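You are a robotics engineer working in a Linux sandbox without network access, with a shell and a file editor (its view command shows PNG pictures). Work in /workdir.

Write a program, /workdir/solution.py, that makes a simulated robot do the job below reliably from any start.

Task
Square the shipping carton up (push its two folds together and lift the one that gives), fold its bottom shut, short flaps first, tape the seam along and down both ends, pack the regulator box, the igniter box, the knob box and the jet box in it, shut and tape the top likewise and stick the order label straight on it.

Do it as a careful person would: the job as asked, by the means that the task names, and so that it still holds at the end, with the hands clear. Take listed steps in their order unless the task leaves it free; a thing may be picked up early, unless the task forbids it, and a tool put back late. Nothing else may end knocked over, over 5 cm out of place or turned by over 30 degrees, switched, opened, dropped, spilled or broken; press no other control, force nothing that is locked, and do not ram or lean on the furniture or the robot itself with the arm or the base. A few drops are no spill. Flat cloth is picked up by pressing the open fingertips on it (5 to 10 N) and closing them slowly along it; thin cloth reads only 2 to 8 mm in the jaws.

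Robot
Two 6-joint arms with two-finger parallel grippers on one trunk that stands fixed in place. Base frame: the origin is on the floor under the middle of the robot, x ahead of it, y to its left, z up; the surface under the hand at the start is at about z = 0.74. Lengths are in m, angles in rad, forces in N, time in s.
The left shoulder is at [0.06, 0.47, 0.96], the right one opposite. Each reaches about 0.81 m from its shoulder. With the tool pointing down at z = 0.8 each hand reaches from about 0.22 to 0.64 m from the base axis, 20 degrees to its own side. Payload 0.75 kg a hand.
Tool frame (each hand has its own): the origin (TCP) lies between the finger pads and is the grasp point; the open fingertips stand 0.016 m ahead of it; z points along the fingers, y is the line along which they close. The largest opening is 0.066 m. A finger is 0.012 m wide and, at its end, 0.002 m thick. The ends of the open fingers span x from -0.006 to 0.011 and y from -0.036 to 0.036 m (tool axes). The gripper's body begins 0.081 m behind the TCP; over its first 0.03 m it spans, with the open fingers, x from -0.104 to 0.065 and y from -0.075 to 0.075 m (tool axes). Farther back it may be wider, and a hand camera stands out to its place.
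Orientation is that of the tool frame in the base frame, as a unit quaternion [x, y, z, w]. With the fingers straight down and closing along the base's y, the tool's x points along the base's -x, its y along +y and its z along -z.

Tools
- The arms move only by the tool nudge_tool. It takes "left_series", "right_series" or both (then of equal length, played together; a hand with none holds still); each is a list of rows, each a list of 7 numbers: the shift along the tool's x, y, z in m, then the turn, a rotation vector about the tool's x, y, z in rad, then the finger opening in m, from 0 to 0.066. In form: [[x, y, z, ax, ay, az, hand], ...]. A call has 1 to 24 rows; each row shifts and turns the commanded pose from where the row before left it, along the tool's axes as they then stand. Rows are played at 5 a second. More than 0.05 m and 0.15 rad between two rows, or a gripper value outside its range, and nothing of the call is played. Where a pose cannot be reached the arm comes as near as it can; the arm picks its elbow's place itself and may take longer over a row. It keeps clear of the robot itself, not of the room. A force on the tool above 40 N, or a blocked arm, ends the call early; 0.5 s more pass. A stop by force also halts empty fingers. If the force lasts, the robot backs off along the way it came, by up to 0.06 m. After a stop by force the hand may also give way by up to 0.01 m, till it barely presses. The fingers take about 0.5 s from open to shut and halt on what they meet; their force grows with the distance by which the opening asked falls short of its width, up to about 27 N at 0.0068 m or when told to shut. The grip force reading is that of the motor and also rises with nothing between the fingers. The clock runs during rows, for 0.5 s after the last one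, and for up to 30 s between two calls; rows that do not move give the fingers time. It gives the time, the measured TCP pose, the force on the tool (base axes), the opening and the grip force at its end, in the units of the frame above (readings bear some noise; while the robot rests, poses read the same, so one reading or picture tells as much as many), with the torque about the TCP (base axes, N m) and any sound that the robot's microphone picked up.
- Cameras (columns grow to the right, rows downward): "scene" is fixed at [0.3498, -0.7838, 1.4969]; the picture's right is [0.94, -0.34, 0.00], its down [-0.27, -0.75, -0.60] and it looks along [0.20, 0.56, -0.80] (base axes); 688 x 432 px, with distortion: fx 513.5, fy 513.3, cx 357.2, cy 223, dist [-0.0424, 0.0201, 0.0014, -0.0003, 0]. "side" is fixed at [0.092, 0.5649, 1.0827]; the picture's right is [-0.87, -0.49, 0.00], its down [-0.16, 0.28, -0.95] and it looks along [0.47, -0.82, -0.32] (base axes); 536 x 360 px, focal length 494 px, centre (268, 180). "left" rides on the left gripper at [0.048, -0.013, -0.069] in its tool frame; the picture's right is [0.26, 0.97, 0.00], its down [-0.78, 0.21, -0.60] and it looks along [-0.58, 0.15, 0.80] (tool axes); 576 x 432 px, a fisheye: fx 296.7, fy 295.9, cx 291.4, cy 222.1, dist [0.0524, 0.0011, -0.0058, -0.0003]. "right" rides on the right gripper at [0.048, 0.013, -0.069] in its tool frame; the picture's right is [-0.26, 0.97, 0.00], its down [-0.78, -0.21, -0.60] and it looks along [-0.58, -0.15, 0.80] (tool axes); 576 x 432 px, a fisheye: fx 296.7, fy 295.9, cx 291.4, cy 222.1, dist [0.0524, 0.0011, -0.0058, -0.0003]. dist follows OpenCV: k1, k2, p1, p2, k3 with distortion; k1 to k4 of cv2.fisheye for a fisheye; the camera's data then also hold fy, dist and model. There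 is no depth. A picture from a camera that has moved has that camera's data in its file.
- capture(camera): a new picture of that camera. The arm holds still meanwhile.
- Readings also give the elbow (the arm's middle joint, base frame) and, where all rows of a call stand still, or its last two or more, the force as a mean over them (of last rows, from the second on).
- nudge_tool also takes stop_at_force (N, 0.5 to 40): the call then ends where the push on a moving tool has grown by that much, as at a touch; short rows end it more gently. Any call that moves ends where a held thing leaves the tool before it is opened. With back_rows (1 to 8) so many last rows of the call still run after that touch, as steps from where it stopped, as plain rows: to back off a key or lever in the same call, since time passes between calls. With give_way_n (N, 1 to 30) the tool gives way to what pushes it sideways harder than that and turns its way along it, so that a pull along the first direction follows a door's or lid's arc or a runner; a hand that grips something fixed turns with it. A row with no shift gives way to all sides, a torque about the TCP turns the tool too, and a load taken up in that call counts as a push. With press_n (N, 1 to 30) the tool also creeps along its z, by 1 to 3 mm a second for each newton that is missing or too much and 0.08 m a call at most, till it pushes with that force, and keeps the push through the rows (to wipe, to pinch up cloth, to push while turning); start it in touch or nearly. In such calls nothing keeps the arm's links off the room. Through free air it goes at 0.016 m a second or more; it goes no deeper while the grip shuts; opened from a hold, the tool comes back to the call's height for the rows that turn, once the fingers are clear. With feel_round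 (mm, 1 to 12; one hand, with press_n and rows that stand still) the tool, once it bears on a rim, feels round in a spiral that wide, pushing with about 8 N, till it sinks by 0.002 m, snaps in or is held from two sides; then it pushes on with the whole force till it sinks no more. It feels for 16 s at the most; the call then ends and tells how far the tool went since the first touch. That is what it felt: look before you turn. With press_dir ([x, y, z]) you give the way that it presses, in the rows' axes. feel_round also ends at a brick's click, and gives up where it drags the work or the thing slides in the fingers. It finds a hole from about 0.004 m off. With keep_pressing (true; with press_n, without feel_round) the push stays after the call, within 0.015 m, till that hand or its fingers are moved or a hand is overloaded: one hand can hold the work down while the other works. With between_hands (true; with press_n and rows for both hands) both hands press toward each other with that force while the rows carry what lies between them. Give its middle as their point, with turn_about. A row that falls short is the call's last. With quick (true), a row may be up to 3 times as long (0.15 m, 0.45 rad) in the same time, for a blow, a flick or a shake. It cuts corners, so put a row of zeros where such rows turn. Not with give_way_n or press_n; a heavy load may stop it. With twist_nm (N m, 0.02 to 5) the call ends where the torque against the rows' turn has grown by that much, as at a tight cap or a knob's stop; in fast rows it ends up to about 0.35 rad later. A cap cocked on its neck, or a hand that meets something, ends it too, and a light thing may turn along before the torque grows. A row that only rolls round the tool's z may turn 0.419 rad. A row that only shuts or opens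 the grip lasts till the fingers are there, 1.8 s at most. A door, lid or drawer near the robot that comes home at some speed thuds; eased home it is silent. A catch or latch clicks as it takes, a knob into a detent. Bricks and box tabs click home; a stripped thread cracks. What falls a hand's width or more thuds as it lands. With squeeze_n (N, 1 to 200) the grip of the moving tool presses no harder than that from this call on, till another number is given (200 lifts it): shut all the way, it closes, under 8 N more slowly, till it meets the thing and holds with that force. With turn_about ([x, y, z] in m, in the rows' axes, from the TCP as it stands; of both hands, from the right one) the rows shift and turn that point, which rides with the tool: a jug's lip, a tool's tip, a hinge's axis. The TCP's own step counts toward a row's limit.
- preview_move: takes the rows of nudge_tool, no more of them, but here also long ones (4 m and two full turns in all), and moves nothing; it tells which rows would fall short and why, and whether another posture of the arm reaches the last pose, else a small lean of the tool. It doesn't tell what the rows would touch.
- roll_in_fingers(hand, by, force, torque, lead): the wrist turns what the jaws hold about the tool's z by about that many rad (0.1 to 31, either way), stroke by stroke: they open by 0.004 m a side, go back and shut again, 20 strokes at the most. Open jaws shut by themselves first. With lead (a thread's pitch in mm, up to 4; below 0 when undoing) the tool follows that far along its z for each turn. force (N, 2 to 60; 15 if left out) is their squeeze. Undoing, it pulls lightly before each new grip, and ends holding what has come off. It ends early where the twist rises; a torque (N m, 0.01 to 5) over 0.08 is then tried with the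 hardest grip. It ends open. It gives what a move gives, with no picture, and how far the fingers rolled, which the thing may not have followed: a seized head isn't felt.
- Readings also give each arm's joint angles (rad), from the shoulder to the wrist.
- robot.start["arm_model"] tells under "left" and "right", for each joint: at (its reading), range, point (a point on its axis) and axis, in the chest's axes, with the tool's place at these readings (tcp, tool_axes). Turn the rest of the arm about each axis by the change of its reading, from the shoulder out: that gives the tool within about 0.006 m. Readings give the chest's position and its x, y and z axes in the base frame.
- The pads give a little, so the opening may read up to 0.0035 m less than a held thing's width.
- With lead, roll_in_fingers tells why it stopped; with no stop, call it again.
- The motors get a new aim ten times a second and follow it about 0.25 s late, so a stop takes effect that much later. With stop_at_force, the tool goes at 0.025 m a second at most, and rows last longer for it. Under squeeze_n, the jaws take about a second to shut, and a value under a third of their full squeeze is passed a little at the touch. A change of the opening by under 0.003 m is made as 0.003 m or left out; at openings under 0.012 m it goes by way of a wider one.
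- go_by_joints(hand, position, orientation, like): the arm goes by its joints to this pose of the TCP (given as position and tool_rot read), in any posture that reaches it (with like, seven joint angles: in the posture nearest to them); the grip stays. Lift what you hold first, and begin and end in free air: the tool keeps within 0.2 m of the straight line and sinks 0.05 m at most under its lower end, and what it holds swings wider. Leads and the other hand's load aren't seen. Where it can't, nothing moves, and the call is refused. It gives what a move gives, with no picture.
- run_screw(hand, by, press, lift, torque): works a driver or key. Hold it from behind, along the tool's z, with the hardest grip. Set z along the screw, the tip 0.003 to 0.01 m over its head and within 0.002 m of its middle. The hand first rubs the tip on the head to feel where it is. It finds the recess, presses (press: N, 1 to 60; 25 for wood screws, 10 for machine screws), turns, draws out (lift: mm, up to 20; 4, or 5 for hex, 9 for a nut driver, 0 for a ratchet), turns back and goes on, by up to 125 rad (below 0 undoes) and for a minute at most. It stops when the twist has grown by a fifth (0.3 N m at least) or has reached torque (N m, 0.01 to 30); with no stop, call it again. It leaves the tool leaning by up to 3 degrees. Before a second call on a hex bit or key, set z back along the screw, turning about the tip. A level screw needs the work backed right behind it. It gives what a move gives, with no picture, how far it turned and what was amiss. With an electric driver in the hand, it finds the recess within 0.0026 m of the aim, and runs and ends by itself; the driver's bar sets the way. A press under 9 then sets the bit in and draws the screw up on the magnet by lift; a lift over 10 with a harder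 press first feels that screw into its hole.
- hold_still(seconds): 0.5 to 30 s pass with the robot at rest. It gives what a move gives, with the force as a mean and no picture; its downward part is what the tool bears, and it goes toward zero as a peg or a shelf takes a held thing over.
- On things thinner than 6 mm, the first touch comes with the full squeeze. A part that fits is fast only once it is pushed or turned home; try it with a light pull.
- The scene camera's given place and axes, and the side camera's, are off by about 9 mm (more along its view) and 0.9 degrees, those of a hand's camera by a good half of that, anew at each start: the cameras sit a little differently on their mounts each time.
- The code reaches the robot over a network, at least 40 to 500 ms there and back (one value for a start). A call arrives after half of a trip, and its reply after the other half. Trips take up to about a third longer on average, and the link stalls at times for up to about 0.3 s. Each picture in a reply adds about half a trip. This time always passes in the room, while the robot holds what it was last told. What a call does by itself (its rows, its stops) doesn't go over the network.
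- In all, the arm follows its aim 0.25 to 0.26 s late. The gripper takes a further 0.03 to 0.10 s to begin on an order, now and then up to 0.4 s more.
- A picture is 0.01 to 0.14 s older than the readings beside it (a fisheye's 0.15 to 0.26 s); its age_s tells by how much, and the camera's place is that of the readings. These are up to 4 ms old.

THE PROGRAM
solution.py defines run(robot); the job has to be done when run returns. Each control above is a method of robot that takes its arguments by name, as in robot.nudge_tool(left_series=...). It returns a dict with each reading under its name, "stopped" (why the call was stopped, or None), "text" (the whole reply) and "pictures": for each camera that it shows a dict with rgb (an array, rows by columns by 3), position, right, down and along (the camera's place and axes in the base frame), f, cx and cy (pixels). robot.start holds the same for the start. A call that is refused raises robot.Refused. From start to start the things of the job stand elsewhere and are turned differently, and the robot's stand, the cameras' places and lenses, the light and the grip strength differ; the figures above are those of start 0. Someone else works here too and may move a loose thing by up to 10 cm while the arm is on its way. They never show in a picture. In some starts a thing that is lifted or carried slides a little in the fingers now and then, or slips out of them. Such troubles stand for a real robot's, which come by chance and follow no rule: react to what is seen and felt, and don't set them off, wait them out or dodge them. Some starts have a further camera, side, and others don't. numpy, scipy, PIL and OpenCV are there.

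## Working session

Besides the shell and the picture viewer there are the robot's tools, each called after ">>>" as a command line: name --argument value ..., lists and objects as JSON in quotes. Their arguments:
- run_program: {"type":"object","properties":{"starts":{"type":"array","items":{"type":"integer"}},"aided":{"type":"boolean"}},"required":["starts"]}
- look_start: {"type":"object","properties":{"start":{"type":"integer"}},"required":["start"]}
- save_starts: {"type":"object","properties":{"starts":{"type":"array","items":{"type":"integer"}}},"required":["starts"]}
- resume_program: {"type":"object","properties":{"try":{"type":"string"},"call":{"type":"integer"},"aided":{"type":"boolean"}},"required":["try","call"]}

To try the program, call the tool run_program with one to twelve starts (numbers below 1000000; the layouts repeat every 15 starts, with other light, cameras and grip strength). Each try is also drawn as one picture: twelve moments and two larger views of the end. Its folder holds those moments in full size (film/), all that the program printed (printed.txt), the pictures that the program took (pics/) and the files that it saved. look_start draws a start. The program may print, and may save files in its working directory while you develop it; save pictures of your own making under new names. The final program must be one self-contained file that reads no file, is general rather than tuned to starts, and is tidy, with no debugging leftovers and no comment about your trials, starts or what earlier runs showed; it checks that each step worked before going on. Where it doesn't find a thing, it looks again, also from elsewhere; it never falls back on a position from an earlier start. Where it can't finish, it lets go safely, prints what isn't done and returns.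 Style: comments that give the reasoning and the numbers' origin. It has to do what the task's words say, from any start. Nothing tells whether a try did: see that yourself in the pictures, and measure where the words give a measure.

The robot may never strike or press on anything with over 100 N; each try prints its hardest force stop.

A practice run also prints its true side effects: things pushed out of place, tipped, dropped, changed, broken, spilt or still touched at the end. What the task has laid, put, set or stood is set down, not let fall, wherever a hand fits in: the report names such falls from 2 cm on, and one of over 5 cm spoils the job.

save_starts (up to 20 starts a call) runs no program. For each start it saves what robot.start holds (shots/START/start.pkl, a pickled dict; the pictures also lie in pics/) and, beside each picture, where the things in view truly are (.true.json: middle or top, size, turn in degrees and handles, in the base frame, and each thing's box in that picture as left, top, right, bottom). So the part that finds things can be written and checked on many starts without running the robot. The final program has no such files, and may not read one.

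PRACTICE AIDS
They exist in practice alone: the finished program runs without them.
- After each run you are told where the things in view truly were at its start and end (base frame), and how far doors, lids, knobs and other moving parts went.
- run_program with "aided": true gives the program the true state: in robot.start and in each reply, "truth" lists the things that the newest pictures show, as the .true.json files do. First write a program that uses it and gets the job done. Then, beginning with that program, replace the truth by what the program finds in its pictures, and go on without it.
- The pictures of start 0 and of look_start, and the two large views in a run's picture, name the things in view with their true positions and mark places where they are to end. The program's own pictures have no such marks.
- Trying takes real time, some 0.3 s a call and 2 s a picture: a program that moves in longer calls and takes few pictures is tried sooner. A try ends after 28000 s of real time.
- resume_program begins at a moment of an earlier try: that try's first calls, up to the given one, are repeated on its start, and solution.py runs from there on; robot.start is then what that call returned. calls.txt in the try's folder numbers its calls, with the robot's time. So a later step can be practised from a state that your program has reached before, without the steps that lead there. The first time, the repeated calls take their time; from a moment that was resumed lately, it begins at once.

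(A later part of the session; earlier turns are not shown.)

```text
truly, at the start (base frame, m): shipping carton middle [0.454, -0.084, 0.742], turned -90.0 degrees; regulator box middle [0.336, 0.142, 0.759], turned 29.0 degrees; shipping carton inside top [0.409, -0.084, 0.828], turned -90.0 degrees; igniter box middle [0.348, 0.297, 0.755], turned -43.0 degrees; knob box middle [0.536, 0.083, 0.759], turned -76.0 degrees; jet box middle [0.483, 0.19, 0.753], turned -76.0 degrees; order label middle [0.574, 0.192, 0.815], turned -90.0 degrees; shipping carton left bottom flap middle [0.364, -0.048, 0.749], turned to 0.0 degrees (shut 90.0, open 0.0); shipping carton front bottom flap middle [0.36, -0.084, 0.742], turned to 0.0 degrees (shut 90.0, open 0.0); shipping carton left wall middle [0.454, -0.048, 0.749], turned to 2.0 degrees (shut 90.0, open 0.0); shipping carton back bottom flap middle [0.36, -0.253, 0.752], turned to 0.0 degrees (shut 90.0, open 0.0); label feeder middle [0.6, 0.191, 0.777], turned -90.0 degrees; rack post middle [0.489, 0.493, 0.806], turned -90.0 degrees; shipping carton back wall middle [0.454, -0.253, 0.752], turned to 178.0 degrees (shut 90.0, open 0.0); shipping carton right bottom flap middle [0.364, -0.289, 0.745], turned to -0.0 degrees (shut 90.0, open 0.0); shipping carton left top flap middle [0.544, -0.048, 0.749], turned to 0.0 degrees (shut 90.0, open 0.0)
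truly, at the end (base frame, m): shipping carton middle [0.46, -0.009, 0.792], turned -45.0 degrees; regulator box middle [0.444, -0.116, 0.766], turned 44.0 degrees; shipping carton inside top [0.399, -0.07, 0.748], turned -45.0 degrees; igniter box middle [0.443, -0.113, 0.8], turned -136.0 degrees; knob box middle [0.391, -0.062, 0.764], turned -45.0 degrees; jet box middle [0.397, -0.066, 0.796], turned -44.0 degrees; order label middle [0.429, -0.038, 0.845], turned -136.0 degrees; rack post middle [0.489, 0.493, 0.806], turned -90.0 degrees; rack post middle [0.489, 0.543, 0.806], turned -90.0 degrees; brass thumb nut middle [0.416, 0.543, 0.761], turned -90.0 degrees; brass thumb nut middle [0.304, 0.543, 0.761], turned -90.0 degrees; parts board middle [0.399, 0.519, 0.753], turned -90.0 degrees
truly, parts that move: shipping carton left bottom flap turns from 90 (shut) to 0 (open) degrees: 0 at the start, 0 to 158.2 on the way, 89.7 at the end; shipping carton front bottom flap turns from 90 (shut) to 0 (open) degrees: 0 at the start, -2.6 to 90.4 on the way, 90 at the end; shipping carton left wall turns from 90 (shut) to 0 (open) degrees: 2 at the start, 2 to 135 on the way, 87.9 at the end; shipping carton back bottom flap turns from 90 (shut) to 0 (open) degrees: 0 at the start, -0.4 to 90.4 on the way, 90 at the end; shipping carton back wall turns from 90 (shut) to 0 (open) degrees: 178 at the start, 45 to 178 on the way, 92.1 at the end; shipping carton right bottom flap turns from 90 (shut) to 0 (open) degrees: -0 at the start, -0 to 165.5 on the way, 89.7 at the end; shipping carton left top flap turns from 90 (shut) to 0 (open) degrees: 0 at the start, 0 to 155.6 on the way, 90 at the end; shipping carton front top flap turns from 90 (shut) to 0 (open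) degrees: 0 at the start, -52.5 to 90.3 on the way, 90.3 at the end
Mishap in 'make room': the fingers do not get round the jet box
again: make room

start 1028: the program ran to its end; ended at 1694 s after 785 calls; force stops 1, the hardest at 43 N; side effects: none; picture: runs/121_start1028/film.png
truly, at the start (base frame, m): shipping carton middle [0.439, -0.166, 0.742], turned -84.0 degrees; regulator box middle [0.401, 0.112, 0.759], turned -75.0 degrees; shipping carton inside top [0.395, -0.171, 0.828], turned -84.0 degrees; igniter box middle [0.501, 0.209, 0.755], turned 177.0 degrees; knob box middle [0.501, 0.091, 0.759], turned -97.0 degrees; jet box middle [0.434, 0.291, 0.753], turned -87.0 degrees; order label middle [0.668, 0.168, 0.815], turned -108.0 degrees; shipping carton left bottom flap middle [0.346, -0.14, 0.749], turned to 0.0 degrees (shut 90.0, open 0.0); shipping carton front bottom flap middle [0.346, -0.176, 0.742], turned to 0.0 degrees (shut 90.0, open 0.0); shipping carton left wall middle [0.436, -0.132, 0.749], turned to 2.0 degrees (shut 90.0, open 0.0); label feeder middle [0.692, 0.16, 0.777], turned -108.0 degrees; shipping carton left top flap middle [0.525, -0.123, 0.749], turned to 0.0 degrees (shut 90.0, open 0.0); rack post middle [0.539, 0.443, 0.806], turned -90.0 degrees; shipping carton back bottom flap middle [0.363, -0.345, 0.752], turned to 0.0 degrees (shut 90.0, open 0.0); shipping carton front top flap middle [0.532, -0.157, 0.742], turned to 0.0 degrees (shut 90.0, open 0.0); shipping carton back wall middle [0.456, -0.336, 0.752], turned to 178.0 degrees (shut 90.0, open 0.0)
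truly, at the end (base frame, m): shipping carton middle [0.46, -0.02, 0.792], turned -45.0 degrees; regulator box middle [0.448, -0.125, 0.766], turned 45.0 degrees; shipping carton inside top [0.4, -0.082, 0.748], turned -45.0 degrees; igniter box middle [0.447, -0.128, 0.8], turned -135.0 degrees; knob box middle [0.393, -0.077, 0.764], turned -45.0 degrees; jet box middle [0.395, -0.081, 0.796], turned -45.0 degrees; order label middle [0.431, -0.05, 0.845], turned -134.0 degrees; rack post middle [0.539, 0.493, 0.806], turned -90.0 degrees; brass thumb nut middle [0.354, 0.493, 0.761], turned -90.0 degrees; brass thumb nut middle [0.41, 0.493, 0.761], turned -90.0 degrees; rack post middle [0.539, 0.443, 0.806], turned -90.0 degrees; brass thumb nut middle [0.466, 0.493, 0.761], turned -90.0 degrees
truly, parts that move: shipping carton left bottom flap turns from 90 (shut) to 0 (open) degrees: 0 at the start, 0 to 159.6 on the way, 89.7 at the end; shipping carton front bottom flap turns from 90 (shut) to 0 (open) degrees: 0 at the start, -2.6 to 90.3 on the way, 90 at the end; shipping carton left wall turns from 90 (shut) to 0 (open) degrees: 2 at the start, 2 to 135 on the way, 88.1 at the end; shipping carton left top flap turns from 90 (shut) to 0 (open) degrees: 0 at the start, 0 to 162 on the way, 90 at the end; shipping carton back bottom flap turns from 90 (shut) to 0 (open) degrees: 0 at the start, -1.2 to 90.3 on the way, 90 at the end; shipping carton front top flap turns from 90 (shut) to 0 (open) degrees: 0 at the start, -52.9 to 90.3 on the way, 90.3 at the end; shipping carton back wall turns from 90 (shut) to 0 (open) degrees: 178 at the start, 45 to 178 on the way, 91.9 at the end; shipping carton right bottom flap turns from 90 (shut) to 0 (open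) degrees: -0 at the start, -0 to 160.1 on the way, 89.7 at the end
Mishap with the tape gun: stopped in row 5 (right hand): the force on the tool passed its limit at 43 N (the readings are from after the stop); the commanded pose is now the measured one
again: shut and tape the top
again: shut and tape the top

start 1029: the program ran to its end; ended at 1464 s after 692 calls; force stops 0; side effects: none; picture: runs/121_start1029/film.png
truly, at the start (base frame, m): shipping carton middle [0.454, -0.134, 0.742], turned -90.0 degrees; regulator box middle [0.346, 0.039, 0.759], turned -180.0 degrees; shipping carton inside top [0.409, -0.134, 0.828], turned -90.0 degrees; igniter box middle [0.525, 0.033, 0.755], turned -83.0 degrees; knob box middle [0.381, 0.23, 0.759], turned 145.0 degrees; jet box middle [0.473, 0.181, 0.753], turned -9.0 degrees; order label middle [0.574, 0.142, 0.815], turned -90.0 degrees; shipping carton front bottom flap middle [0.36, -0.134, 0.742], turned to 0.0 degrees (shut 90.0, open 0.0); shipping carton left bottom flap middle [0.364, -0.098, 0.749], turned to 0.0 degrees (shut 90.0, open 0.0); shipping carton back bottom flap middle [0.36, -0.303, 0.752], turned to 0.0 degrees (shut 90.0, open 0.0); shipping carton left wall middle [0.454, -0.098, 0.749], turned to 2.0 degrees (shut 90.0, open 0.0); shipping carton back wall middle [0.454, -0.303, 0.752], turned to 178.0 degrees (shut 90.0, open 0.0); shipping carton right bottom flap middle [0.364, -0.339, 0.745], turned to -0.0 degrees (shut 90.0, open 0.0); shipping carton right wall middle [0.454, -0.339, 0.745], turned to 2.0 degrees (shut 90.0, open 0.0); shipping carton front top flap middle [0.548, -0.134, 0.742], turned to 0.0 degrees (shut 90.0, open 0.0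); shipping carton left top flap middle [0.544, -0.098, 0.749], turned to 0.0 degrees (shut 90.0, open 0.0)
truly, at the end (base frame, m): shipping carton middle [0.464, 0.007, 0.792], turned -41.0 degrees; regulator box middle [0.455, -0.098, 0.766], turned -131.0 degrees; shipping carton inside top [0.407, -0.058, 0.748], turned -41.0 degrees; igniter box middle [0.458, -0.099, 0.8], turned -130.0 degrees; knob box middle [0.398, -0.052, 0.764], turned 139.0 degrees; jet box middle [0.406, -0.055, 0.796], turned -41.0 degrees; order label middle [0.436, -0.024, 0.845], turned -130.0 degrees; rack post middle [0.489, 0.493, 0.806], turned -90.0 degrees; rack post middle [0.489, 0.443, 0.806], turned -90.0 degrees; brass thumb nut middle [0.36, 0.493, 0.761], turned -90.0 degrees; brass thumb nut middle [0.416, 0.493, 0.761], turned -90.0 degrees; brass thumb nut middle [0.304, 0.493, 0.761], turned -90.0 degrees
truly, parts that move: shipping carton front bottom flap turns from 90 (shut) to 0 (open) degrees: 0 at the start, -2.5 to 90.3 on the way, 90 at the end; shipping carton left bottom flap turns from 90 (shut) to 0 (open) degrees: 0 at the start, 0 to 169.3 on the way, 89.7 at the end; shipping carton back bottom flap turns from 90 (shut) to 0 (open) degrees: 0 at the start, -1.5 to 90.3 on the way, 90 at the end; shipping carton left wall turns from 90 (shut) to 0 (open) degrees: 2 at the start, 2 to 135 on the way, 87.9 at the end; shipping carton back wall turns from 90 (shut) to 0 (open) degrees: 178 at the start, 45 to 178 on the way, 92.1 at the end; shipping carton right bottom flap turns from 90 (shut) to 0 (open) degrees: -0 at the start, -0 to 160.8 on the way, 89.7 at the end; shipping carton right wall turns from 90 (shut) to 0 (open) degrees: 2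 at the start, 2 to 135 on the way, 87.9 at the end; shipping carton front top flap turns from 90 (shut) to 0 (open) degrees: 0 at the start, -50.4 to 90.3 on the way, 90.3 at the end
Mishap in 'make room': stopped in row 8 (left hand): the held thing left the tool; the commanded pose is now the measured one
again: make room
Mishap in 'make room': the jet box was not gripped
again: make room

start 1030: the program ran to its end; ended at 1596 s after 692 calls; force stops 0; side effects: none; picture: runs/121_start1030/film.png
truly, at the start (base frame, m): shipping carton middle [0.448, -0.143, 0.742], turned -92.0 degrees; regulator box middle [0.369, 0.103, 0.759], turned -36.0 degrees; shipping carton inside top [0.403, -0.141, 0.828], turned -92.0 degrees; igniter box middle [0.41, 0.286, 0.755], turned -32.0 degrees; knob box middle [0.475, 0.046, 0.759], turned 136.0 degrees; jet box middle [0.562, 0.074, 0.753], turned 86.0 degrees; order label middle [0.537, 0.233, 0.815], turned -107.0 degrees; shipping carton left bottom flap middle [0.359, -0.105, 0.749], turned to 0.0 degrees (shut 90.0, open 0.0); shipping carton front bottom flap middle [0.354, -0.14, 0.742], turned to 0.0 degrees (shut 90.0, open 0.0); shipping carton left wall middle [0.449, -0.108, 0.749], turned to 2.0 degrees (shut 90.0, open 0.0); shipping carton back bottom flap middle [0.348, -0.309, 0.752], turned to 0.0 degrees (shut 90.0, open 0.0); shipping carton back wall middle [0.442, -0.313, 0.752], turned to 178.0 degrees (shut 90.0, open 0.0); shipping carton right bottom flap middle [0.351, -0.345, 0.745], turned to -0.0 degrees (shut 90.0, open 0.0); shipping carton left top flap middle [0.539, -0.111, 0.749], turned to 0.0 degrees (shut 90.0, open 0.0); shipping carton front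 top flap middle [0.542, -0.146, 0.742], turned to 0.0 degrees (shut 90.0, open 0.0); label feeder middle [0.562, 0.226, 0.777], turned -107.0 degrees
truly, at the end (base frame, m): shipping carton middle [0.449, -0.01, 0.792], turned -39.0 degrees; regulator box middle [0.444, -0.116, 0.766], turned -128.0 degrees; shipping carton inside top [0.394, -0.078, 0.748], turned -39.0 degrees; igniter box middle [0.447, -0.12, 0.8], turned -129.0 degrees; knob box middle [0.386, -0.073, 0.764], turned 142.0 degrees; jet box middle [0.392, -0.075, 0.796], turned 142.0 degrees; order label middle [0.421, -0.044, 0.845], turned -130.0 degrees; rack post middle [0.489, 0.493, 0.806], turned -90.0 degrees; rack post middle [0.489, 0.443, 0.806], turned -90.0 degrees; brass thumb nut middle [0.36, 0.493, 0.761], turned -90.0 degrees; brass thumb nut middle [0.416, 0.493, 0.761], turned -90.0 degrees; brass thumb nut middle [0.304, 0.493, 0.761], turned -90.0 degrees; short burner tube middle [0.39, 0.564, 0.749], turned -89.0 degrees
truly, parts that move: shipping carton left bottom flap turns from 90 (shut) to 0 (open) degrees: 0 at the start, 0 to 158.5 on the way, 89.7 at the end; shipping carton front bottom flap turns from 90 (shut) to 0 (open) degrees: 0 at the start, -2.2 to 90.3 on the way, 90 at the end; shipping carton left wall turns from 90 (shut) to 0 (open) degrees: 2 at the start, 2 to 135 on the way, 87.9 at the end; shipping carton back bottom flap turns from 90 (shut) to 0 (open) degrees: 0 at the start, -2.3 to 90.3 on the way, 90 at the end; shipping carton back wall turns from 90 (shut) to 0 (open) degrees: 178 at the start, 45 to 178 on the way, 92.1 at the end; shipping carton right bottom flap turns from 90 (shut) to 0 (open) degrees: -0 at the start, -0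 to 157.1 on the way, 89.7 at the end; shipping carton left top flap turns from 90 (shut) to 0 (open) degrees: 0 at the start, 0 to 159.8 on the way, 90 at the end; shipping carton front top flap turns from 90 (shut) to 0 (open) degrees: 0 at the start, -52 to 90.3 on the way, 90.3 at the end
Mishap in 'make room': the knob box was not gripped
again: make room
Mishap in 'shut and tape the bottom': stopped in row 8 (right hand): the held thing left the tool; the commanded pose is now the measured one

start 1031: the program ran to its end; ended at 1570 s after 678 calls; force stops 1, the hardest at 48 N; side effects: none; picture: runs/121_start1031/film.png
truly, at the start (base frame, m): shipping carton middle [0.419, -0.263, 0.742], turned -84.0 degrees; regulator box middle [0.398, -0.045, 0.759], turned 137.0 degrees; shipping carton inside top [0.374, -0.267, 0.828], turned -84.0 degrees; igniter box middle [0.47, 0.119, 0.755], turned -91.0 degrees; knob box middle [0.497, -0.049, 0.759], turned 96.0 degrees; jet box middle [0.335, 0.115, 0.753], turned -176.0 degrees; order label middle [0.574, 0.042, 0.815], turned -90.0 degrees; shipping carton back wall middle [0.436, -0.432, 0.752], turned to 178.0 degrees (shut 90.0, open 0.0); shipping carton back top flap middle [0.529, -0.423, 0.752], turned to 0.0 degrees (shut 90.0, open 0.0); shipping carton front top flap middle [0.512, -0.254, 0.742], turned to 0.0 degrees (shut 90.0, open 0.0); shipping carton left wall middle [0.415, -0.228, 0.749], turned to 2.0 degrees (shut 90.0, open 0.0); shipping carton right wall middle [0.439, -0.467, 0.745], turned to 2.0 degrees (shut 90.0, open 0.0); shipping carton left top flap middle [0.505, -0.219, 0.749], turned to 0.0 degrees (shut 90.0, open 0.0); shipping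 carton right top flap middle [0.529, -0.458, 0.745], turned to -0.0 degrees (shut 90.0, open 0.0); shipping carton back bottom flap middle [0.342, -0.441, 0.752], turned to 0.0 degrees (shut 90.0, open 0.0); shipping carton front bottom flap middle [0.325, -0.272, 0.742], turned to 0.0 degrees (shut 90.0, open 0.0)
truly, at the end (base frame, m): shipping carton middle [0.447, -0.013, 0.792], turned -40.0 degrees; regulator box middle [0.439, -0.118, 0.766], turned -130.0 degrees; igniter box middle [0.443, -0.122, 0.8], turned -130.0 degrees; knob box middle [0.384, -0.072, 0.764], turned 50.0 degrees; jet box middle [0.387, -0.076, 0.796], turned -40.0 degrees; order label middle [0.419, -0.045, 0.845], turned -130.0 degrees; rack post middle [0.489, 0.393, 0.806], turned -90.0 degrees; rack post middle [0.489, 0.343, 0.806], turned -90.0 degrees; short burner tube middle [0.39, 0.524, 0.749], turned -90.0 degrees; brass thumb nut middle [0.36, 0.393, 0.761], turned -90.0 degrees; short burner tube middle [0.39, 0.464, 0.749], turned -89.0 degrees; brass thumb nut middle [0.416, 0.393, 0.761], turned -90.0 degrees; brass thumb nut middle [0.304, 0.393, 0.761], turned -90.0 degrees
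truly, parts that move: shipping carton back wall turns from 90 (shut) to 0 (open) degrees: 178 at the start, 45 to 178 on the way, 92.1 at the end; shipping carton back top flap turns from 90 (shut) to 0 (open) degrees: 0 at the start, -49 to 90.3 on the way, 89.8 at the end; shipping carton front top flap turns from 90 (shut) to 0 (open) degrees: 0 at the start, -52.6 to 90.3 on the way, 90.3 at the end; shipping carton left wall turns from 90 (shut) to 0 (open) degrees: 2 at the start, 2 to 135 on the way, 87.9 at the end; shipping carton right wall turns from 90 (shut) to 0 (open) degrees: 2 at the start, 2 to 135 on the way, 87.9 at the end; shipping carton left top flap turns from 90 (shut) to 0 (open) degrees: 0 at the start, 0 to 159.3 on the way, 91.6 at the end; shipping carton right top flap turns from 90 (shut) to 0 (open) degrees: -0 at the start, -0 to 105.4 on the way, 90 at the end; shipping carton back bottom flap turns from 90 (shut) to 0 (open) degrees: 0 at the start, -2.2 to 90.4 on the way, 90 at the end
again: place it for taping

start 1032: the program ran to its end; ended at 1542 s after 685 calls; force stops 0; side effects: none; picture: runs/121_start1032/film.png
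truly, at the start (base frame, m): shipping carton middle [0.383, -0.103, 0.742], turned -81.0 degrees; regulator box middle [0.384, 0.077, 0.759], turned -101.0 degrees; shipping carton inside top [0.339, -0.11, 0.828], turned -81.0 degrees; igniter box middle [0.414, 0.276, 0.755], turned -82.0 degrees; knob box middle [0.55, 0.029, 0.759], turned 5.0 degrees; jet box middle [0.409, 0.191, 0.753], turned -116.0 degrees; order label middle [0.572, 0.134, 0.815], turned -88.0 degrees; shipping carton back wall middle [0.41, -0.27, 0.752], turned to 178.0 degrees (shut 90.0, open 0.0); shipping carton back bottom flap middle [0.318, -0.285, 0.752], turned to 0.0 degrees (shut 90.0, open 0.0); shipping carton left wall middle [0.377, -0.068, 0.749], turned to 2.0 degrees (shut 90.0, open 0.0); shipping carton front bottom flap middle [0.29, -0.118, 0.742], turned to 0.0 degrees (shut 90.0, open 0.0); shipping carton right wall middle [0.416, -0.305, 0.745], turned to 2.0 degrees (shut 90.0, open 0.0); shipping carton back top flap middle [0.503, -0.255, 0.752], turned to 0.0 degrees (shut 90.0, open 0.0); shipping carton left bottom flap middle [0.289, -0.082, 0.749], turned to 0.0 degrees (shut 90.0, open 0.0); shipping carton right bottom flap middle [0.327, -0.319, 0.745], turned to -0.0 degrees (shut 90.0, open 0.0); shipping carton front top flap middle [0.476, -0.088, 0.742], turned to 0.0 degrees (shut 90.0, open 0.0)
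truly, at the end (base frame, m): shipping carton middle [0.46, -0.007, 0.792], turned -41.0 degrees; regulator box middle [0.454, -0.116, 0.766], turned 50.0 degrees; shipping carton inside top [0.403, -0.073, 0.748], turned -41.0 degrees; igniter box middle [0.451, -0.113, 0.8], turned -131.0 degrees; knob box middle [0.395, -0.068, 0.764], turned -41.0 degrees; jet box middle [0.401, -0.07, 0.796], turned -41.0 degrees; order label middle [0.432, -0.041, 0.845], turned -133.0 degrees; rack post middle [0.489, 0.493, 0.806], turned -90.0 degrees; rack post middle [0.489, 0.443, 0.806], turned -90.0 degrees; brass thumb nut middle [0.36, 0.493, 0.761], turned -90.0 degrees; brass thumb nut middle [0.416, 0.493, 0.761], turned -90.0 degrees; brass thumb nut middle [0.304, 0.493, 0.761], turned -90.0 degrees; short burner tube middle [0.39, 0.564, 0.749], turned -89.0 degrees; parts board middle [0.399, 0.469, 0.753], turned -90.0 degrees
truly, parts that move: shipping carton back wall turns from 90 (shut) to 0 (open) degrees: 178 at the start, 45 to 178 on the way, 92.2 at the end; shipping carton back bottom flap turns from 90 (shut) to 0 (open) degrees: 0 at the start, -4 to 90.4 on the way, 90 at the end; shipping carton left wall turns from 90 (shut) to 0 (open) degrees: 2 at the start, 2 to 135 on the way, 87.8 at the end; shipping carton front bottom flap turns from 90 (shut) to 0 (open) degrees: 0 at the start, -2.5 to 90.4 on the way, 90 at the end; shipping carton right wall turns from 90 (shut) to 0 (open) degrees: 2 at the start, 2 to 135 on the way, 87.8 at the end; shipping carton back top flap turns from 90 (shut) to 0 (open) degrees: 0 at the start, -50.7 to 90.3 on the way, 89.8 at the end; shipping carton left bottom flap turns from 90 (shut) to 0 (open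) degrees: 0 at the start, 0 to 161 on the way, 89.7 at the end; shipping carton right bottom flap turns from 90 (shut) to 0 (open) degrees: -0 at the start, -0 to 164.2 on the way, 89.7 at the end
Mishap in 'pack the igniter box': the igniter box was not gripped
again: pack the igniter box

start 1033: the program ran to its end; ended at 1443 s after 628 calls; force stops 0; side effects: none; picture: runs/121_start1033/film.png
truly, at the start (base frame, m): shipping carton middle [0.497, -0.247, 0.742], turned -107.0 degrees; regulator box middle [0.402, -0.04, 0.759], turned -92.0 degrees; shipping carton inside top [0.454, -0.234, 0.828], turned -107.0 degrees; igniter box middle [0.379, 0.078, 0.755], turned 89.0 degrees; knob box middle [0.462, 0.196, 0.759], turned 114.0 degrees; jet box middle [0.562, 0.179, 0.753], turned 103.0 degrees; order label middle [0.575, 0.039, 0.815], turned -98.0 degrees; shipping carton front bottom flap middle [0.407, -0.22, 0.742], turned to 0.0 degrees (shut 90.0, open 0.0); shipping carton left bottom flap middle [0.421, -0.188, 0.749], turned to 0.0 degrees (shut 90.0, open 0.0); shipping carton left wall middle [0.507, -0.213, 0.749], turned to 2.0 degrees (shut 90.0, open 0.0); shipping carton back bottom flap middle [0.359, -0.383, 0.752], turned to 0.0 degrees (shut 90.0, open 0.0); shipping carton back wall middle [0.449, -0.41, 0.752], turned to 178.0 degrees (shut 90.0, open 0.0); shipping carton right bottom flap middle [0.353, -0.418, 0.745], turned to -0.0 degrees (shut 90.0, open 0.0); shipping carton right wall middle [0.439, -0.444, 0.745], turned to 2.0 degrees (shut 90.0, open 0.0); shipping carton front top flap middle [0.587, -0.273, 0.742], turned to 0.0 degrees (shut 90.0, open 0.0); shipping carton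 left top flap middle [0.593, -0.239, 0.749], turned to 0.0 degrees (shut 90.0, open 0.0)
truly, at the end (base frame, m): shipping carton middle [0.455, -0.008, 0.792], turned -45.0 degrees; regulator box middle [0.437, -0.116, 0.766], turned -134.0 degrees; shipping carton inside top [0.394, -0.069, 0.748], turned -45.0 degrees; igniter box middle [0.438, -0.113, 0.8], turned 46.0 degrees; knob box middle [0.383, -0.06, 0.765], turned -135.0 degrees; jet box middle [0.389, -0.07, 0.796], turned 134.0 degrees; order label middle [0.425, -0.037, 0.845], turned -135.0 degrees; rack post middle [0.489, 0.393, 0.806], turned -90.0 degrees; rack post middle [0.489, 0.343, 0.806], turned -90.0 degrees; brass thumb nut middle [0.36, 0.393, 0.761], turned -90.0 degrees; short burner tube middle [0.39, 0.524, 0.749], turned -90.0 degrees; short burner tube middle [0.39, 0.464, 0.749], turned -89.0 degrees; brass thumb nut middle [0.416, 0.393, 0.761], turned -90.0 degrees; brass thumb nut middle [0.304, 0.393, 0.761], turned -90.0 degrees
truly, parts that move: shipping carton front bottom flap turns from 90 (shut) to 0 (open) degrees: 0 at the start, -2.6 to 90.3 on the way, 90 at the end; shipping carton left bottom flap turns from 90 (shut) to 0 (open) degrees: 0 at the start, 0 to 152.6 on the way, 89.7 at the end; shipping carton left wall turns from 90 (shut) to 0 (open) degrees: 2 at the start, 2 to 135 on the way, 87.8 at the end; shipping carton back bottom flap turns from 90 (shut) to 0 (open) degrees: 0 at the start, -0.3 to 90.3 on the way, 90 at the end; shipping carton back wall turns from 90 (shut) to 0 (open) degrees: 178 at the start, 45 to 178 on the way, 92.2 at the end; shipping carton right bottom flap turns from 90 (shut) to 0 (open) degrees: -0 at the start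, -0 to 155.4 on the way, 89.7 at the end; shipping carton right wall turns from 90 (shut) to 0 (open) degrees: 2 at the start, 2 to 135 on the way, 87.8 at the end; shipping carton front top flap turns from 90 (shut) to 0 (open) degrees: 0 at the start, -51.8 to 90.3 on the way, 90.3 at the end

start 1034: the program ran to its end; ended at 1749 s after 758 calls; force stops 2, the hardest at 46 N; side effects: none; picture: runs/121_start1034/film.png
truly, at the start (base frame, m): shipping carton middle [0.428, -0.145, 0.742], turned -71.0 degrees; regulator box middle [0.356, 0.224, 0.759], turned 67.0 degrees; shipping carton inside top [0.386, -0.159, 0.828], turned -71.0 degrees; igniter box middle [0.318, 0.096, 0.755], turned 166.0 degrees; knob box middle [0.45, 0.053, 0.759], turned -161.0 degrees; jet box middle [0.475, 0.161, 0.753], turned -37.0 degrees; order label middle [0.576, 0.143, 0.815], turned -98.0 degrees; shipping carton front bottom flap middle [0.339, -0.175, 0.742], turned to 0.0 degrees (shut 90.0, open 0.0); shipping carton left bottom flap middle [0.331, -0.14, 0.749], turned to 0.0 degrees (shut 90.0, open 0.0); shipping carton left wall middle [0.417, -0.112, 0.749], turned to 2.0 degrees (shut 90.0, open 0.0); shipping carton back bottom flap middle [0.394, -0.336, 0.752], turned to 0.0 degrees (shut 90.0, open 0.0); shipping carton back wall middle [0.483, -0.306, 0.752], turned to 178.0 degrees (shut 90.0, open 0.0); shipping carton right bottom flap middle [0.409, -0.368, 0.745], turned to -0.0 degrees (shut 90.0, open 0.0); shipping carton left top flap middle [0.502, -0.083, 0.749], turned to 0.0 degrees (shut 90.0, open 0.0); shipping carton front top flap middle [0.517, -0.115, 0.742], turned to 0.0 degrees (shut 90.0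, open 0.0); shipping carton back top flap middle [0.571, -0.275, 0.752], turned to 0.0 degrees (shut 90.0, open 0.0)
truly, at the end (base frame, m): shipping carton middle [0.347, -0.117, 0.792], turned 0.0 degrees; regulator box middle [0.419, -0.198, 0.766], turned 86.0 degrees; shipping carton inside top [0.348, -0.204, 0.748], turned 0.0 degrees; igniter box middle [0.339, -0.197, 0.78], turned -94.0 degrees; knob box middle [0.246, -0.193, 0.773], turned 87.0 degrees; jet box middle [0.278, -0.202, 0.767], turned 2.0 degrees; order label middle [0.576, 0.143, 0.815], turned -98.0 degrees; shipping carton back top flap middle [0.343, -0.304, 0.884], turned to -18.9 degrees (shut 90.0, open 0.0); rack post middle [0.489, 0.493, 0.806], turned -90.0 degrees; rack post middle [0.489, 0.443, 0.806], turned -90.0 degrees; parts board middle [0.399, 0.469, 0.753], turned -90.0 degrees
truly, parts that move: shipping carton front bottom flap turns from 90 (shut) to 0 (open) degrees: 0 at the start, -2.3 to 90.4 on the way, 90 at the end; shipping carton left bottom flap turns from 90 (shut) to 0 (open) degrees: 0 at the start, 0 to 156.9 on the way, 89.7 at the end; shipping carton left wall turns from 90 (shut) to 0 (open) degrees: 2 at the start, 2 to 135 on the way, 92 at the end; shipping carton back bottom flap turns from 90 (shut) to 0 (open) degrees: 0 at the start, -2.6 to 90.4 on the way, 90 at the end; shipping carton back wall turns from 90 (shut) to 0 (open) degrees: 178 at the start, 45 to 178 on the way, 88 at the end; shipping carton right bottom flap turns from 90 (shut) to 0 (open) degrees: -0 at the start, -0 to 158.1 on the way, 89.7 at the end; shipping carton left top flap turns from 90 (shut) to 0 (open) degrees: 0 at the start, -1.5 to 114.2 on the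 way, 68.2 at the end; shipping carton front top flap turns from 90 (shut) to 0 (open) degrees: 0 at the start, -56.3 to 13.7 on the way, 3.3 at the end
Mishap in 'shut and tape the top': stopped in row 4 (right hand): the force on the tool passed its limit at 46 N (the readings are from after the stop); the commanded pose is now the measured one
again: shut and tape the top
Mishap in 'shut and tape the top': the gun is not over the seam
again: shut and tape the top
Mishap in 'shut and tape the top': the right hand cannot reach
again: shut and tape the top
Mishap in 'shut and tape the top': the right hand cannot reach
again: shut and tape the top
Mishap in 'shut and tape the top': the right hand cannot reach
again: shut and tape the top
Mishap in 'shut and tape the top': the right hand cannot reach
again: shut and tape the top
Mishap in 'shut and tape the top': the right hand cannot reach
again: shut and tape the top
Mishap in 'shut and tape the top': the right hand cannot reach
again: shut and tape the top
Gave up: it did not work in 8 attempts. Not done: shut and tape the top; stick the label on; put the tape gun back

start 1035: the program ran to its end; ended at 1511 s after 722 calls; force stops 0; side effects: none; picture: runs/121_start1035/film.png
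truly, at the start (base frame, m): shipping carton middle [0.57, -0.259, 0.742], turned -93.0 degrees; regulator box middle [0.443, 0.027, 0.759], turned 161.0 degrees; shipping carton inside top [0.526, -0.256, 0.828], turned -93.0 degrees; igniter box middle [0.352, 0.095, 0.755], turned -6.0 degrees; knob box middle [0.566, -0.071, 0.759], turned -98.0 degrees; jet box middle [0.452, 0.194, 0.753], turned 140.0 degrees; order label middle [0.542, 0.068, 0.815], turned -92.0 degrees; shipping carton left bottom flap middle [0.482, -0.219, 0.749], turned to 0.0 degrees (shut 90.0, open 0.0); shipping carton front bottom flap middle [0.476, -0.254, 0.742], turned to 0.0 degrees (shut 90.0, open 0.0); shipping carton left wall middle [0.572, -0.224, 0.749], turned to 2.0 degrees (shut 90.0, open 0.0); shipping carton back bottom flap middle [0.467, -0.423, 0.752], turned to 0.0 degrees (shut 90.0, open 0.0); shipping carton right bottom flap middle [0.469, -0.459, 0.745], turned to -0.0 degrees (shut 90.0, open 0.0); shipping carton back wall middle [0.561, -0.428, 0.752], turned to 178.0 degrees (shut 90.0, open 0.0); shipping carton left top flap middle [0.662, -0.229, 0.749], turned to 0.0 degrees (shut 90.0, open 0.0); shipping carton front top flap middle [0.664, -0.264, 0.742], turned to 0.0 degrees (shut 90.0, open 0.0); label feeder middle [0.568, 0.068, 0.777], turned -92.0 degrees
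truly, at the end (base frame, m): shipping carton middle [0.464, -0.005, 0.792], turned -46.0 degrees; regulator box middle [0.447, -0.111, 0.766], turned -136.0 degrees; shipping carton inside top [0.402, -0.066, 0.748], turned -46.0 degrees; igniter box middle [0.448, -0.113, 0.8], turned 44.0 degrees; knob box middle [0.396, -0.059, 0.764], turned -46.0 degrees; jet box middle [0.398, -0.059, 0.796], turned -46.0 degrees; order label middle [0.436, -0.032, 0.845], turned -136.0 degrees; rack post middle [0.539, 0.393, 0.806], turned -90.0 degrees; brass thumb nut middle [0.41, 0.393, 0.761], turned -90.0 degrees
truly, parts that move: shipping carton left bottom flap turns from 90 (shut) to 0 (open) degrees: 0 at the start, 0 to 154.3 on the way, 89.7 at the end; shipping carton front bottom flap turns from 90 (shut) to 0 (open) degrees: 0 at the start, -2.4 to 90.3 on the way, 90 at the end; shipping carton left wall turns from 90 (shut) to 0 (open) degrees: 2 at the start, 2 to 135 on the way, 87.9 at the end; shipping carton back bottom flap turns from 90 (shut) to 0 (open) degrees: 0 at the start, -1.5 to 90.3 on the way, 90 at the end; shipping carton right bottom flap turns from 90 (shut) to 0 (open) degrees: -0 at the start, -0 to 161.1 on the way, 89.7 at the end; shipping carton back wall turns from 90 (shut) to 0 (open) degrees: 178 at the start, 45 to 178 on the way, 92.1 at the end; shipping carton left top flap turns from 90 (shut) to 0 (open) degrees: 0 at the start, 0 to 166 on the way, 91 at the end; shipping carton front top flap turns from 90 (shut) to 0 (open) degrees: 0 at the start, -56 to 90.3 on the way, 90.3 at the end
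```

```bash
cd /workdir; ls; ls src dev; RUN=121_start1034 dev/lg | tail -120
```

```text
__pycache__
dev
pics
runs
shots
solution.py
src
start0
dev:
L.py
all.py
ar.py
build
cal1.pkl
cal1.py
cal2.py
cal3.py
cal4.py
cal5.py
cam0.py
cfg
crop
drop1.py
e1.py
e10.py
e11.py
e12.py
e13.py
e14.py
e15.py
e16.py
e17.py
e18.py
e19.py
e2.py
e20.py
e21.py
e22.py
e23.py
e24.py
e25.py
e26.py
e27.py
e28.py
e29.py
e3.py
e30.py
e31.py
e32.py
e33.py
e34.py
e3b.py
e3c.py
e4.py
e5.py
e6.py
e7.py
e8.py
e9.py
ed.py
edges.json
final_114.py
final_117.py
fl.py
fl2.py
fl3.py
gl
gla.py
gm1.py
gs.py
gun0.py
ih.py
lg
lib0.py
lib1.py
map1.py
mc.py
mc2.py
mc3.py
mk
mk2.py
mock.py
mont.py
pk1.py
pk2.py
pm
raw.py
s1.py
scan.py
sf.py
ss.py
steps0.py
stow0.py
strip
sum
sv.py
sv1.py
sv2.py
sw.py
top.py
tp.py
tr.py
truths.pk
vis0.py
vt.py
x1.py
x2.py

src:
a_head.py
b_vision.py
c_models.py
d_motion.py
e_survey.py
f_erect.py
g_flaps.py
h_tape.py
i_boxes.py
j_label.py
y_run.py
1571 r [0.283 -0.394 1.008] miss [2 0 0] [0 0 -1] F [0 0 2] g 65.9
shot 110 right [-0.21 -0.3 2.2 0.67 1.52 -0.73]
 locate carton [0.67 156] [0.341 -0.207 180.581 88.159 94.217 90 91.15 90.095] moved [-0.433 -0.32 0.301]
 locate carton [0.57 130] [0.341 -0.206 180.279 88.124 50 90 50 90] moved [0 0 0]
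 scores [80 0]
 flaps [88 3 90 -18 91]
travel left [1.6 0.7 0.9 -0.6 1.1 1.1] [0 0 0] 0.006
1577 l [0.139 -0.144 0.955] miss [0 0 1] [0 0 0] F [1 12 -2] g 66.0
shot 111 left [1.61 0.72 0.92 -0.56 1.11 1.14]
travel right [0.2 1 0.7 0.8 2.1 0.4] [0 -0.1 0] 0.001
1583 r [0.492 -0.243 0.912] miss [2 2 -3] [0 0 0] F [-15 -3 0] g 65.9
shot 112 right [0.22 1.03 0.63 0.79 2.09 0.44]
taped [0.26 0 0.06] False
AGAIN shut and tape the top
MISHAP the right hand cannot reach
jaws [('l', 66.0)]
jaws [('r', 20.0)]
1589 l [0.137 -0.146 0.964] miss [-1 0 -2] [0 0 0] F [0 10 -1] g 66.0
1592 l [0.114 -0.128 1.015] miss [-3 0 -2] [0 0 0] F [0 -2 -3] g 66.0
1594 l [0.107 -0.048 1.029] miss [0 0 -1] [0 0 0] F [-1 -10 2] g 66.0
1595 r [0.493 -0.242 0.919] miss [1 0 0] [0 0 0] F [-12 -3 0] g 20.0
1597 r [0.524 -0.265 0.959] miss [0 0 -1] [0 0 0] F [5 1 -2] g 20.0
1599 r [0.524 -0.266 1.03] miss [0 -1 0] [0 0 0] F [-12 0 -3] g 20.0
travel left [-0.1 -0.5 1.7 0 1.3 0] [0 0 0] 0.111
1604 l [0.367 0.492 1.191] miss [4 3 -11] [-1 1 0] F [5 0 4] g 66.0
travel right [-0.1 -0.5 1.7 0 1.3 0] [0 0 0] 0.001
1608 r [0.364 -0.509 1.194] miss [-1 -4 -3] [0 0 0] F [3 -1 5] g 20.0
travel left [1.2 0.4 1.2 0 1.1 -0.2] [0 0 0] 0.076
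1613 l [0.274 -0.028 1.008] miss [2 1 -7] [1 -1 0] F [-3 7 -1] g 66.0
shot 113 left [1.17 0.41 1.22 -0.03 1.13 -0.15]
travel right [-0.2 -0.3 2.2 0.7 1.5 -0.7] [0 0 0] 0.062
1618 r [0.282 -0.392 1.007] miss [1 3 -1] [0 0 0] F [1 1 2] g 65.8
shot 114 right [-0.2 -0.3 2.21 0.68 1.52 -0.73]
 locate carton [0.65 155] [0.341 -0.207 180.565 88.128 94.169 90 90.945 90.051] moved [-0.609 -0.437 0.359]
 locate carton [0.51 125] [0.341 -0.206 180.206 88.348 50 90 50 90] moved [0 0 0]
 scores [71 0]
 flaps [88 3 90 -18 91]
travel left [1.6 0.7 0.9 -0.6 1.1 1.1] [0 0 0] 0.006
1625 l [0.138 -0.144 0.955] miss [-1 1 1] [0 0 0] F [1 12 -2] g 66.0
shot 115 left [1.61 0.73 0.91 -0.56 1.12 1.14]
travel right [0.2 1 0.7 0.8 2.1 0.4] [0 -0.1 0] 0.001
1630 r [0.491 -0.246 0.916] miss [0 -1 1] [0 0 0] F [-14 -3 0] g 65.8
shot 116 right [0.22 1.01 0.65 0.78 2.09 0.42]
taped [0.26 0 0.12] False
AGAIN shut and tape the top
MISHAP the right hand cannot reach
jaws [('l', 66.0)]
jaws [('r', 20.0)]
1636 l [0.138 -0.145 0.963] miss [-1 0 -2] [0 0 0] F [1 12 -3] g 66.0
1639 l [0.118 -0.128 1.013] miss [0 0 -3] [0 0 0] F [1 0 -5] g 66.0
1641 l [0.111 -0.049 1.032] miss [1 -2 2] [0 0 0] F [-1 -10 2] g 66.0
1642 r [0.491 -0.245 0.923] miss [0 1 -1] [0 0 0] F [3 0 -3] g 20.0
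1644 r [0.522 -0.268 0.963] miss [-1 1 0] [0 0 0] F [5 0 -2] g 20.0
1646 r [0.523 -0.27 1.031] miss [1 -2 1] [0 0 0] F [-14 0 -4] g 20.0
travel left [-0.1 -0.5 1.7 0 1.3 0] [0 0 0] 0.111
1651 l [0.368 0.493 1.196] miss [5 4 -5] [-1 1 0] F [5 0 4] g 66.0
travel right [-0.1 -0.5 1.7 0 1.3 0] [0 0 0] 0.036
1655 r [0.363 -0.509 1.196] miss [-2 -3 0] [0 0 0] F [5 0 5] g 20.0
travel left [1.2 0.4 1.2 0 1.1 -0.2] [0 0 0] 0.076
1660 l [0.277 -0.029 1.006] miss [5 0 -8] [1 -1 0] F [-2 8 -2] g 66.0
shot 117 left [1.17 0.42 1.21 -0.03 1.14 -0.15]
travel right [-0.2 -0.3 2.2 0.7 1.5 -0.7] [0 0 0] 0.062
1665 r [0.284 -0.395 1.006] miss [4 0 -1] [0 0 0] F [0 1 2] g 66.0
shot 118 right [-0.21 -0.29 2.2 0.67 1.52 -0.73]
 locate carton [0.67 164] [0.34 -0.207 180.745 87.844 94.825 90 90.871 90.044] moved [-0.555 -0.546 0.466]
 locate carton [0.53 127] [0.341 -0.207 180.279 88.192 50 90 50 90] moved [0 0 0]
 scores [84 0]
 flaps [88 3 90 -18 90]
travel left [1.6 0.7 0.9 -0.6 1.1 1.1] [0 0 0] 0.006
1672 l [0.138 -0.146 0.956] miss [-1 -1 2] [0 0 0] F [0 12 -1] g 66.0
shot 119 left [1.61 0.73 0.9 -0.56 1.12 1.14]
travel right [0.2 1 0.7 0.8 2.1 0.4] [0 -0.1 0] 0.001
1677 r [0.487 -0.242 0.916] miss [-3 3 1] [0 0 0] F [-14 -4 0] g 66.0
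shot 120 right [0.23 1 0.67 0.78 2.08 0.42]
taped [0.28 0 0.12] False
AGAIN shut and tape the top
MISHAP the right hand cannot reach
jaws [('l', 66.0)]
jaws [('r', 20.0)]
1684 l [0.138 -0.147 0.964] miss [0 0 -2] [0 0 0] F [1 12 -2] g 66.0
1686 l [0.118 -0.129 1.015] miss [-1 1 -2] [0 0 0] F [-1 0 -4] g 66.0
1688 l [0.111 -0.048 1.029] miss [1 0 -1] [0 0 1] F [-2 -10 2] g 66.0
1689 r [0.487 -0.241 0.923] miss [0 0 -2] [0 0 0] F [-3 -1 -4] g 20.0
1692 r [0.52 -0.268 0.963] miss [2 -3 0] [0 0 0] F [14 2 1] g 20.0
1693 r [0.522 -0.268 1.031] miss [1 0 1] [0 0 0] F [-13 -1 -2] g 20.0
travel left [-0.1 -0.5 1.7 0 1.3 0] [0 0 0] 0.111
1699 l [0.366 0.491 1.193] miss [3 2 -8] [-1 1 0] F [5 1 4] g 66.0
travel right [-0.1 -0.5 1.7 0 1.3 0] [0 0 0] 0.023
1702 r [0.364 -0.507 1.193] miss [-1 -2 -3] [1 0 1] F [5 1 6] g 20.0
travel left [1.2 0.4 1.2 0 1.1 -0.2] [0 0 0] 0.077
1708 l [0.278 -0.028 1.011] miss [6 2 -4] [1 -1 0] F [-3 8 -2] g 66.0
shot 121 left [1.16 0.41 1.21 -0.02 1.14 -0.16]
travel right [-0.2 -0.3 2.2 0.7 1.5 -0.7] [0 0 0] 0.062
1712 r [0.28 -0.395 1.007] miss [0 0 0] [0 0 0] F [0 1 3] g 65.8
shot 122 right [-0.21 -0.3 2.21 0.67 1.53 -0.73]
 locate carton [0.67 158] [0.34 -0.207 180.552 87.967 94.123 90 91.246 90.053] moved [-0.839 -0.328 0.196]
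 locate carton [0.54 132] [0.341 -0.207 180.357 87.941 50 90 50 90] moved [0 0 0]
 scores [79 0]
 flaps [88 3 90 -18 91]
travel left [1.6 0.7 0.9 -0.6 1.1 1.1] [0 0 0] 0.007
1719 l [0.137 -0.147 0.953] miss [-2 -3 -1] [0 0 0] F [2 12 -1] g 66.0
shot 123 left [1.61 0.74 0.9 -0.56 1.12 1.15]
travel right [0.2 1 0.7 0.8 2.1 0.4] [0 -0.1 0] 0.001
1724 r [0.49 -0.244 0.915] miss [0 1 0] [-1 0 0] F [-14 -4 0] g 65.8
shot 124 right [0.22 1.01 0.67 0.78 2.08 0.43]
taped [0.22 0 0.08] False
AGAIN shut and tape the top
TROUBLE it did not work in 8 attempts
jaws [('l', 66.0)]
jaws [('r', 65.8)]
1730 l [0.137 -0.148 0.961] miss [0 0 -2] [0 0 0] F [2 12 -2] g 66.0
1732 l [0.117 -0.129 1.012] miss [0 1 -1] [0 0 0] F [1 -1 -3] g 66.0
1734 l [0.111 -0.047 1.03] miss [1 1 0] [-1 0 1] F [-1 -10 3] g 66.0
1736 r [0.491 -0.243 0.927] miss [1 0 2] [0 0 0] F [-6 -2 -3] g 65.8
1738 r [0.523 -0.267 0.966] miss [2 0 -1] [0 0 0] F [-2 0 -4] g 65.8
1740 r [0.524 -0.268 1.031] miss [1 -1 1] [0 0 0] F [-14 -1 -3] g 65.8
travel left [-0.1 -0.5 1.7 0 1.3 0] [0 0 0] 0.111
1745 l [0.366 0.491 1.196] miss [3 2 -5] [-1 1 0] F [5 0 4] g 66.0
travel right [-0.1 -0.5 1.7 0 1.3 0] [0 0 0] 0.041
1749 r [0.365 -0.508 1.196] miss [0 -2 0] [1 0 0] F [4 1 5] g 65.8
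```

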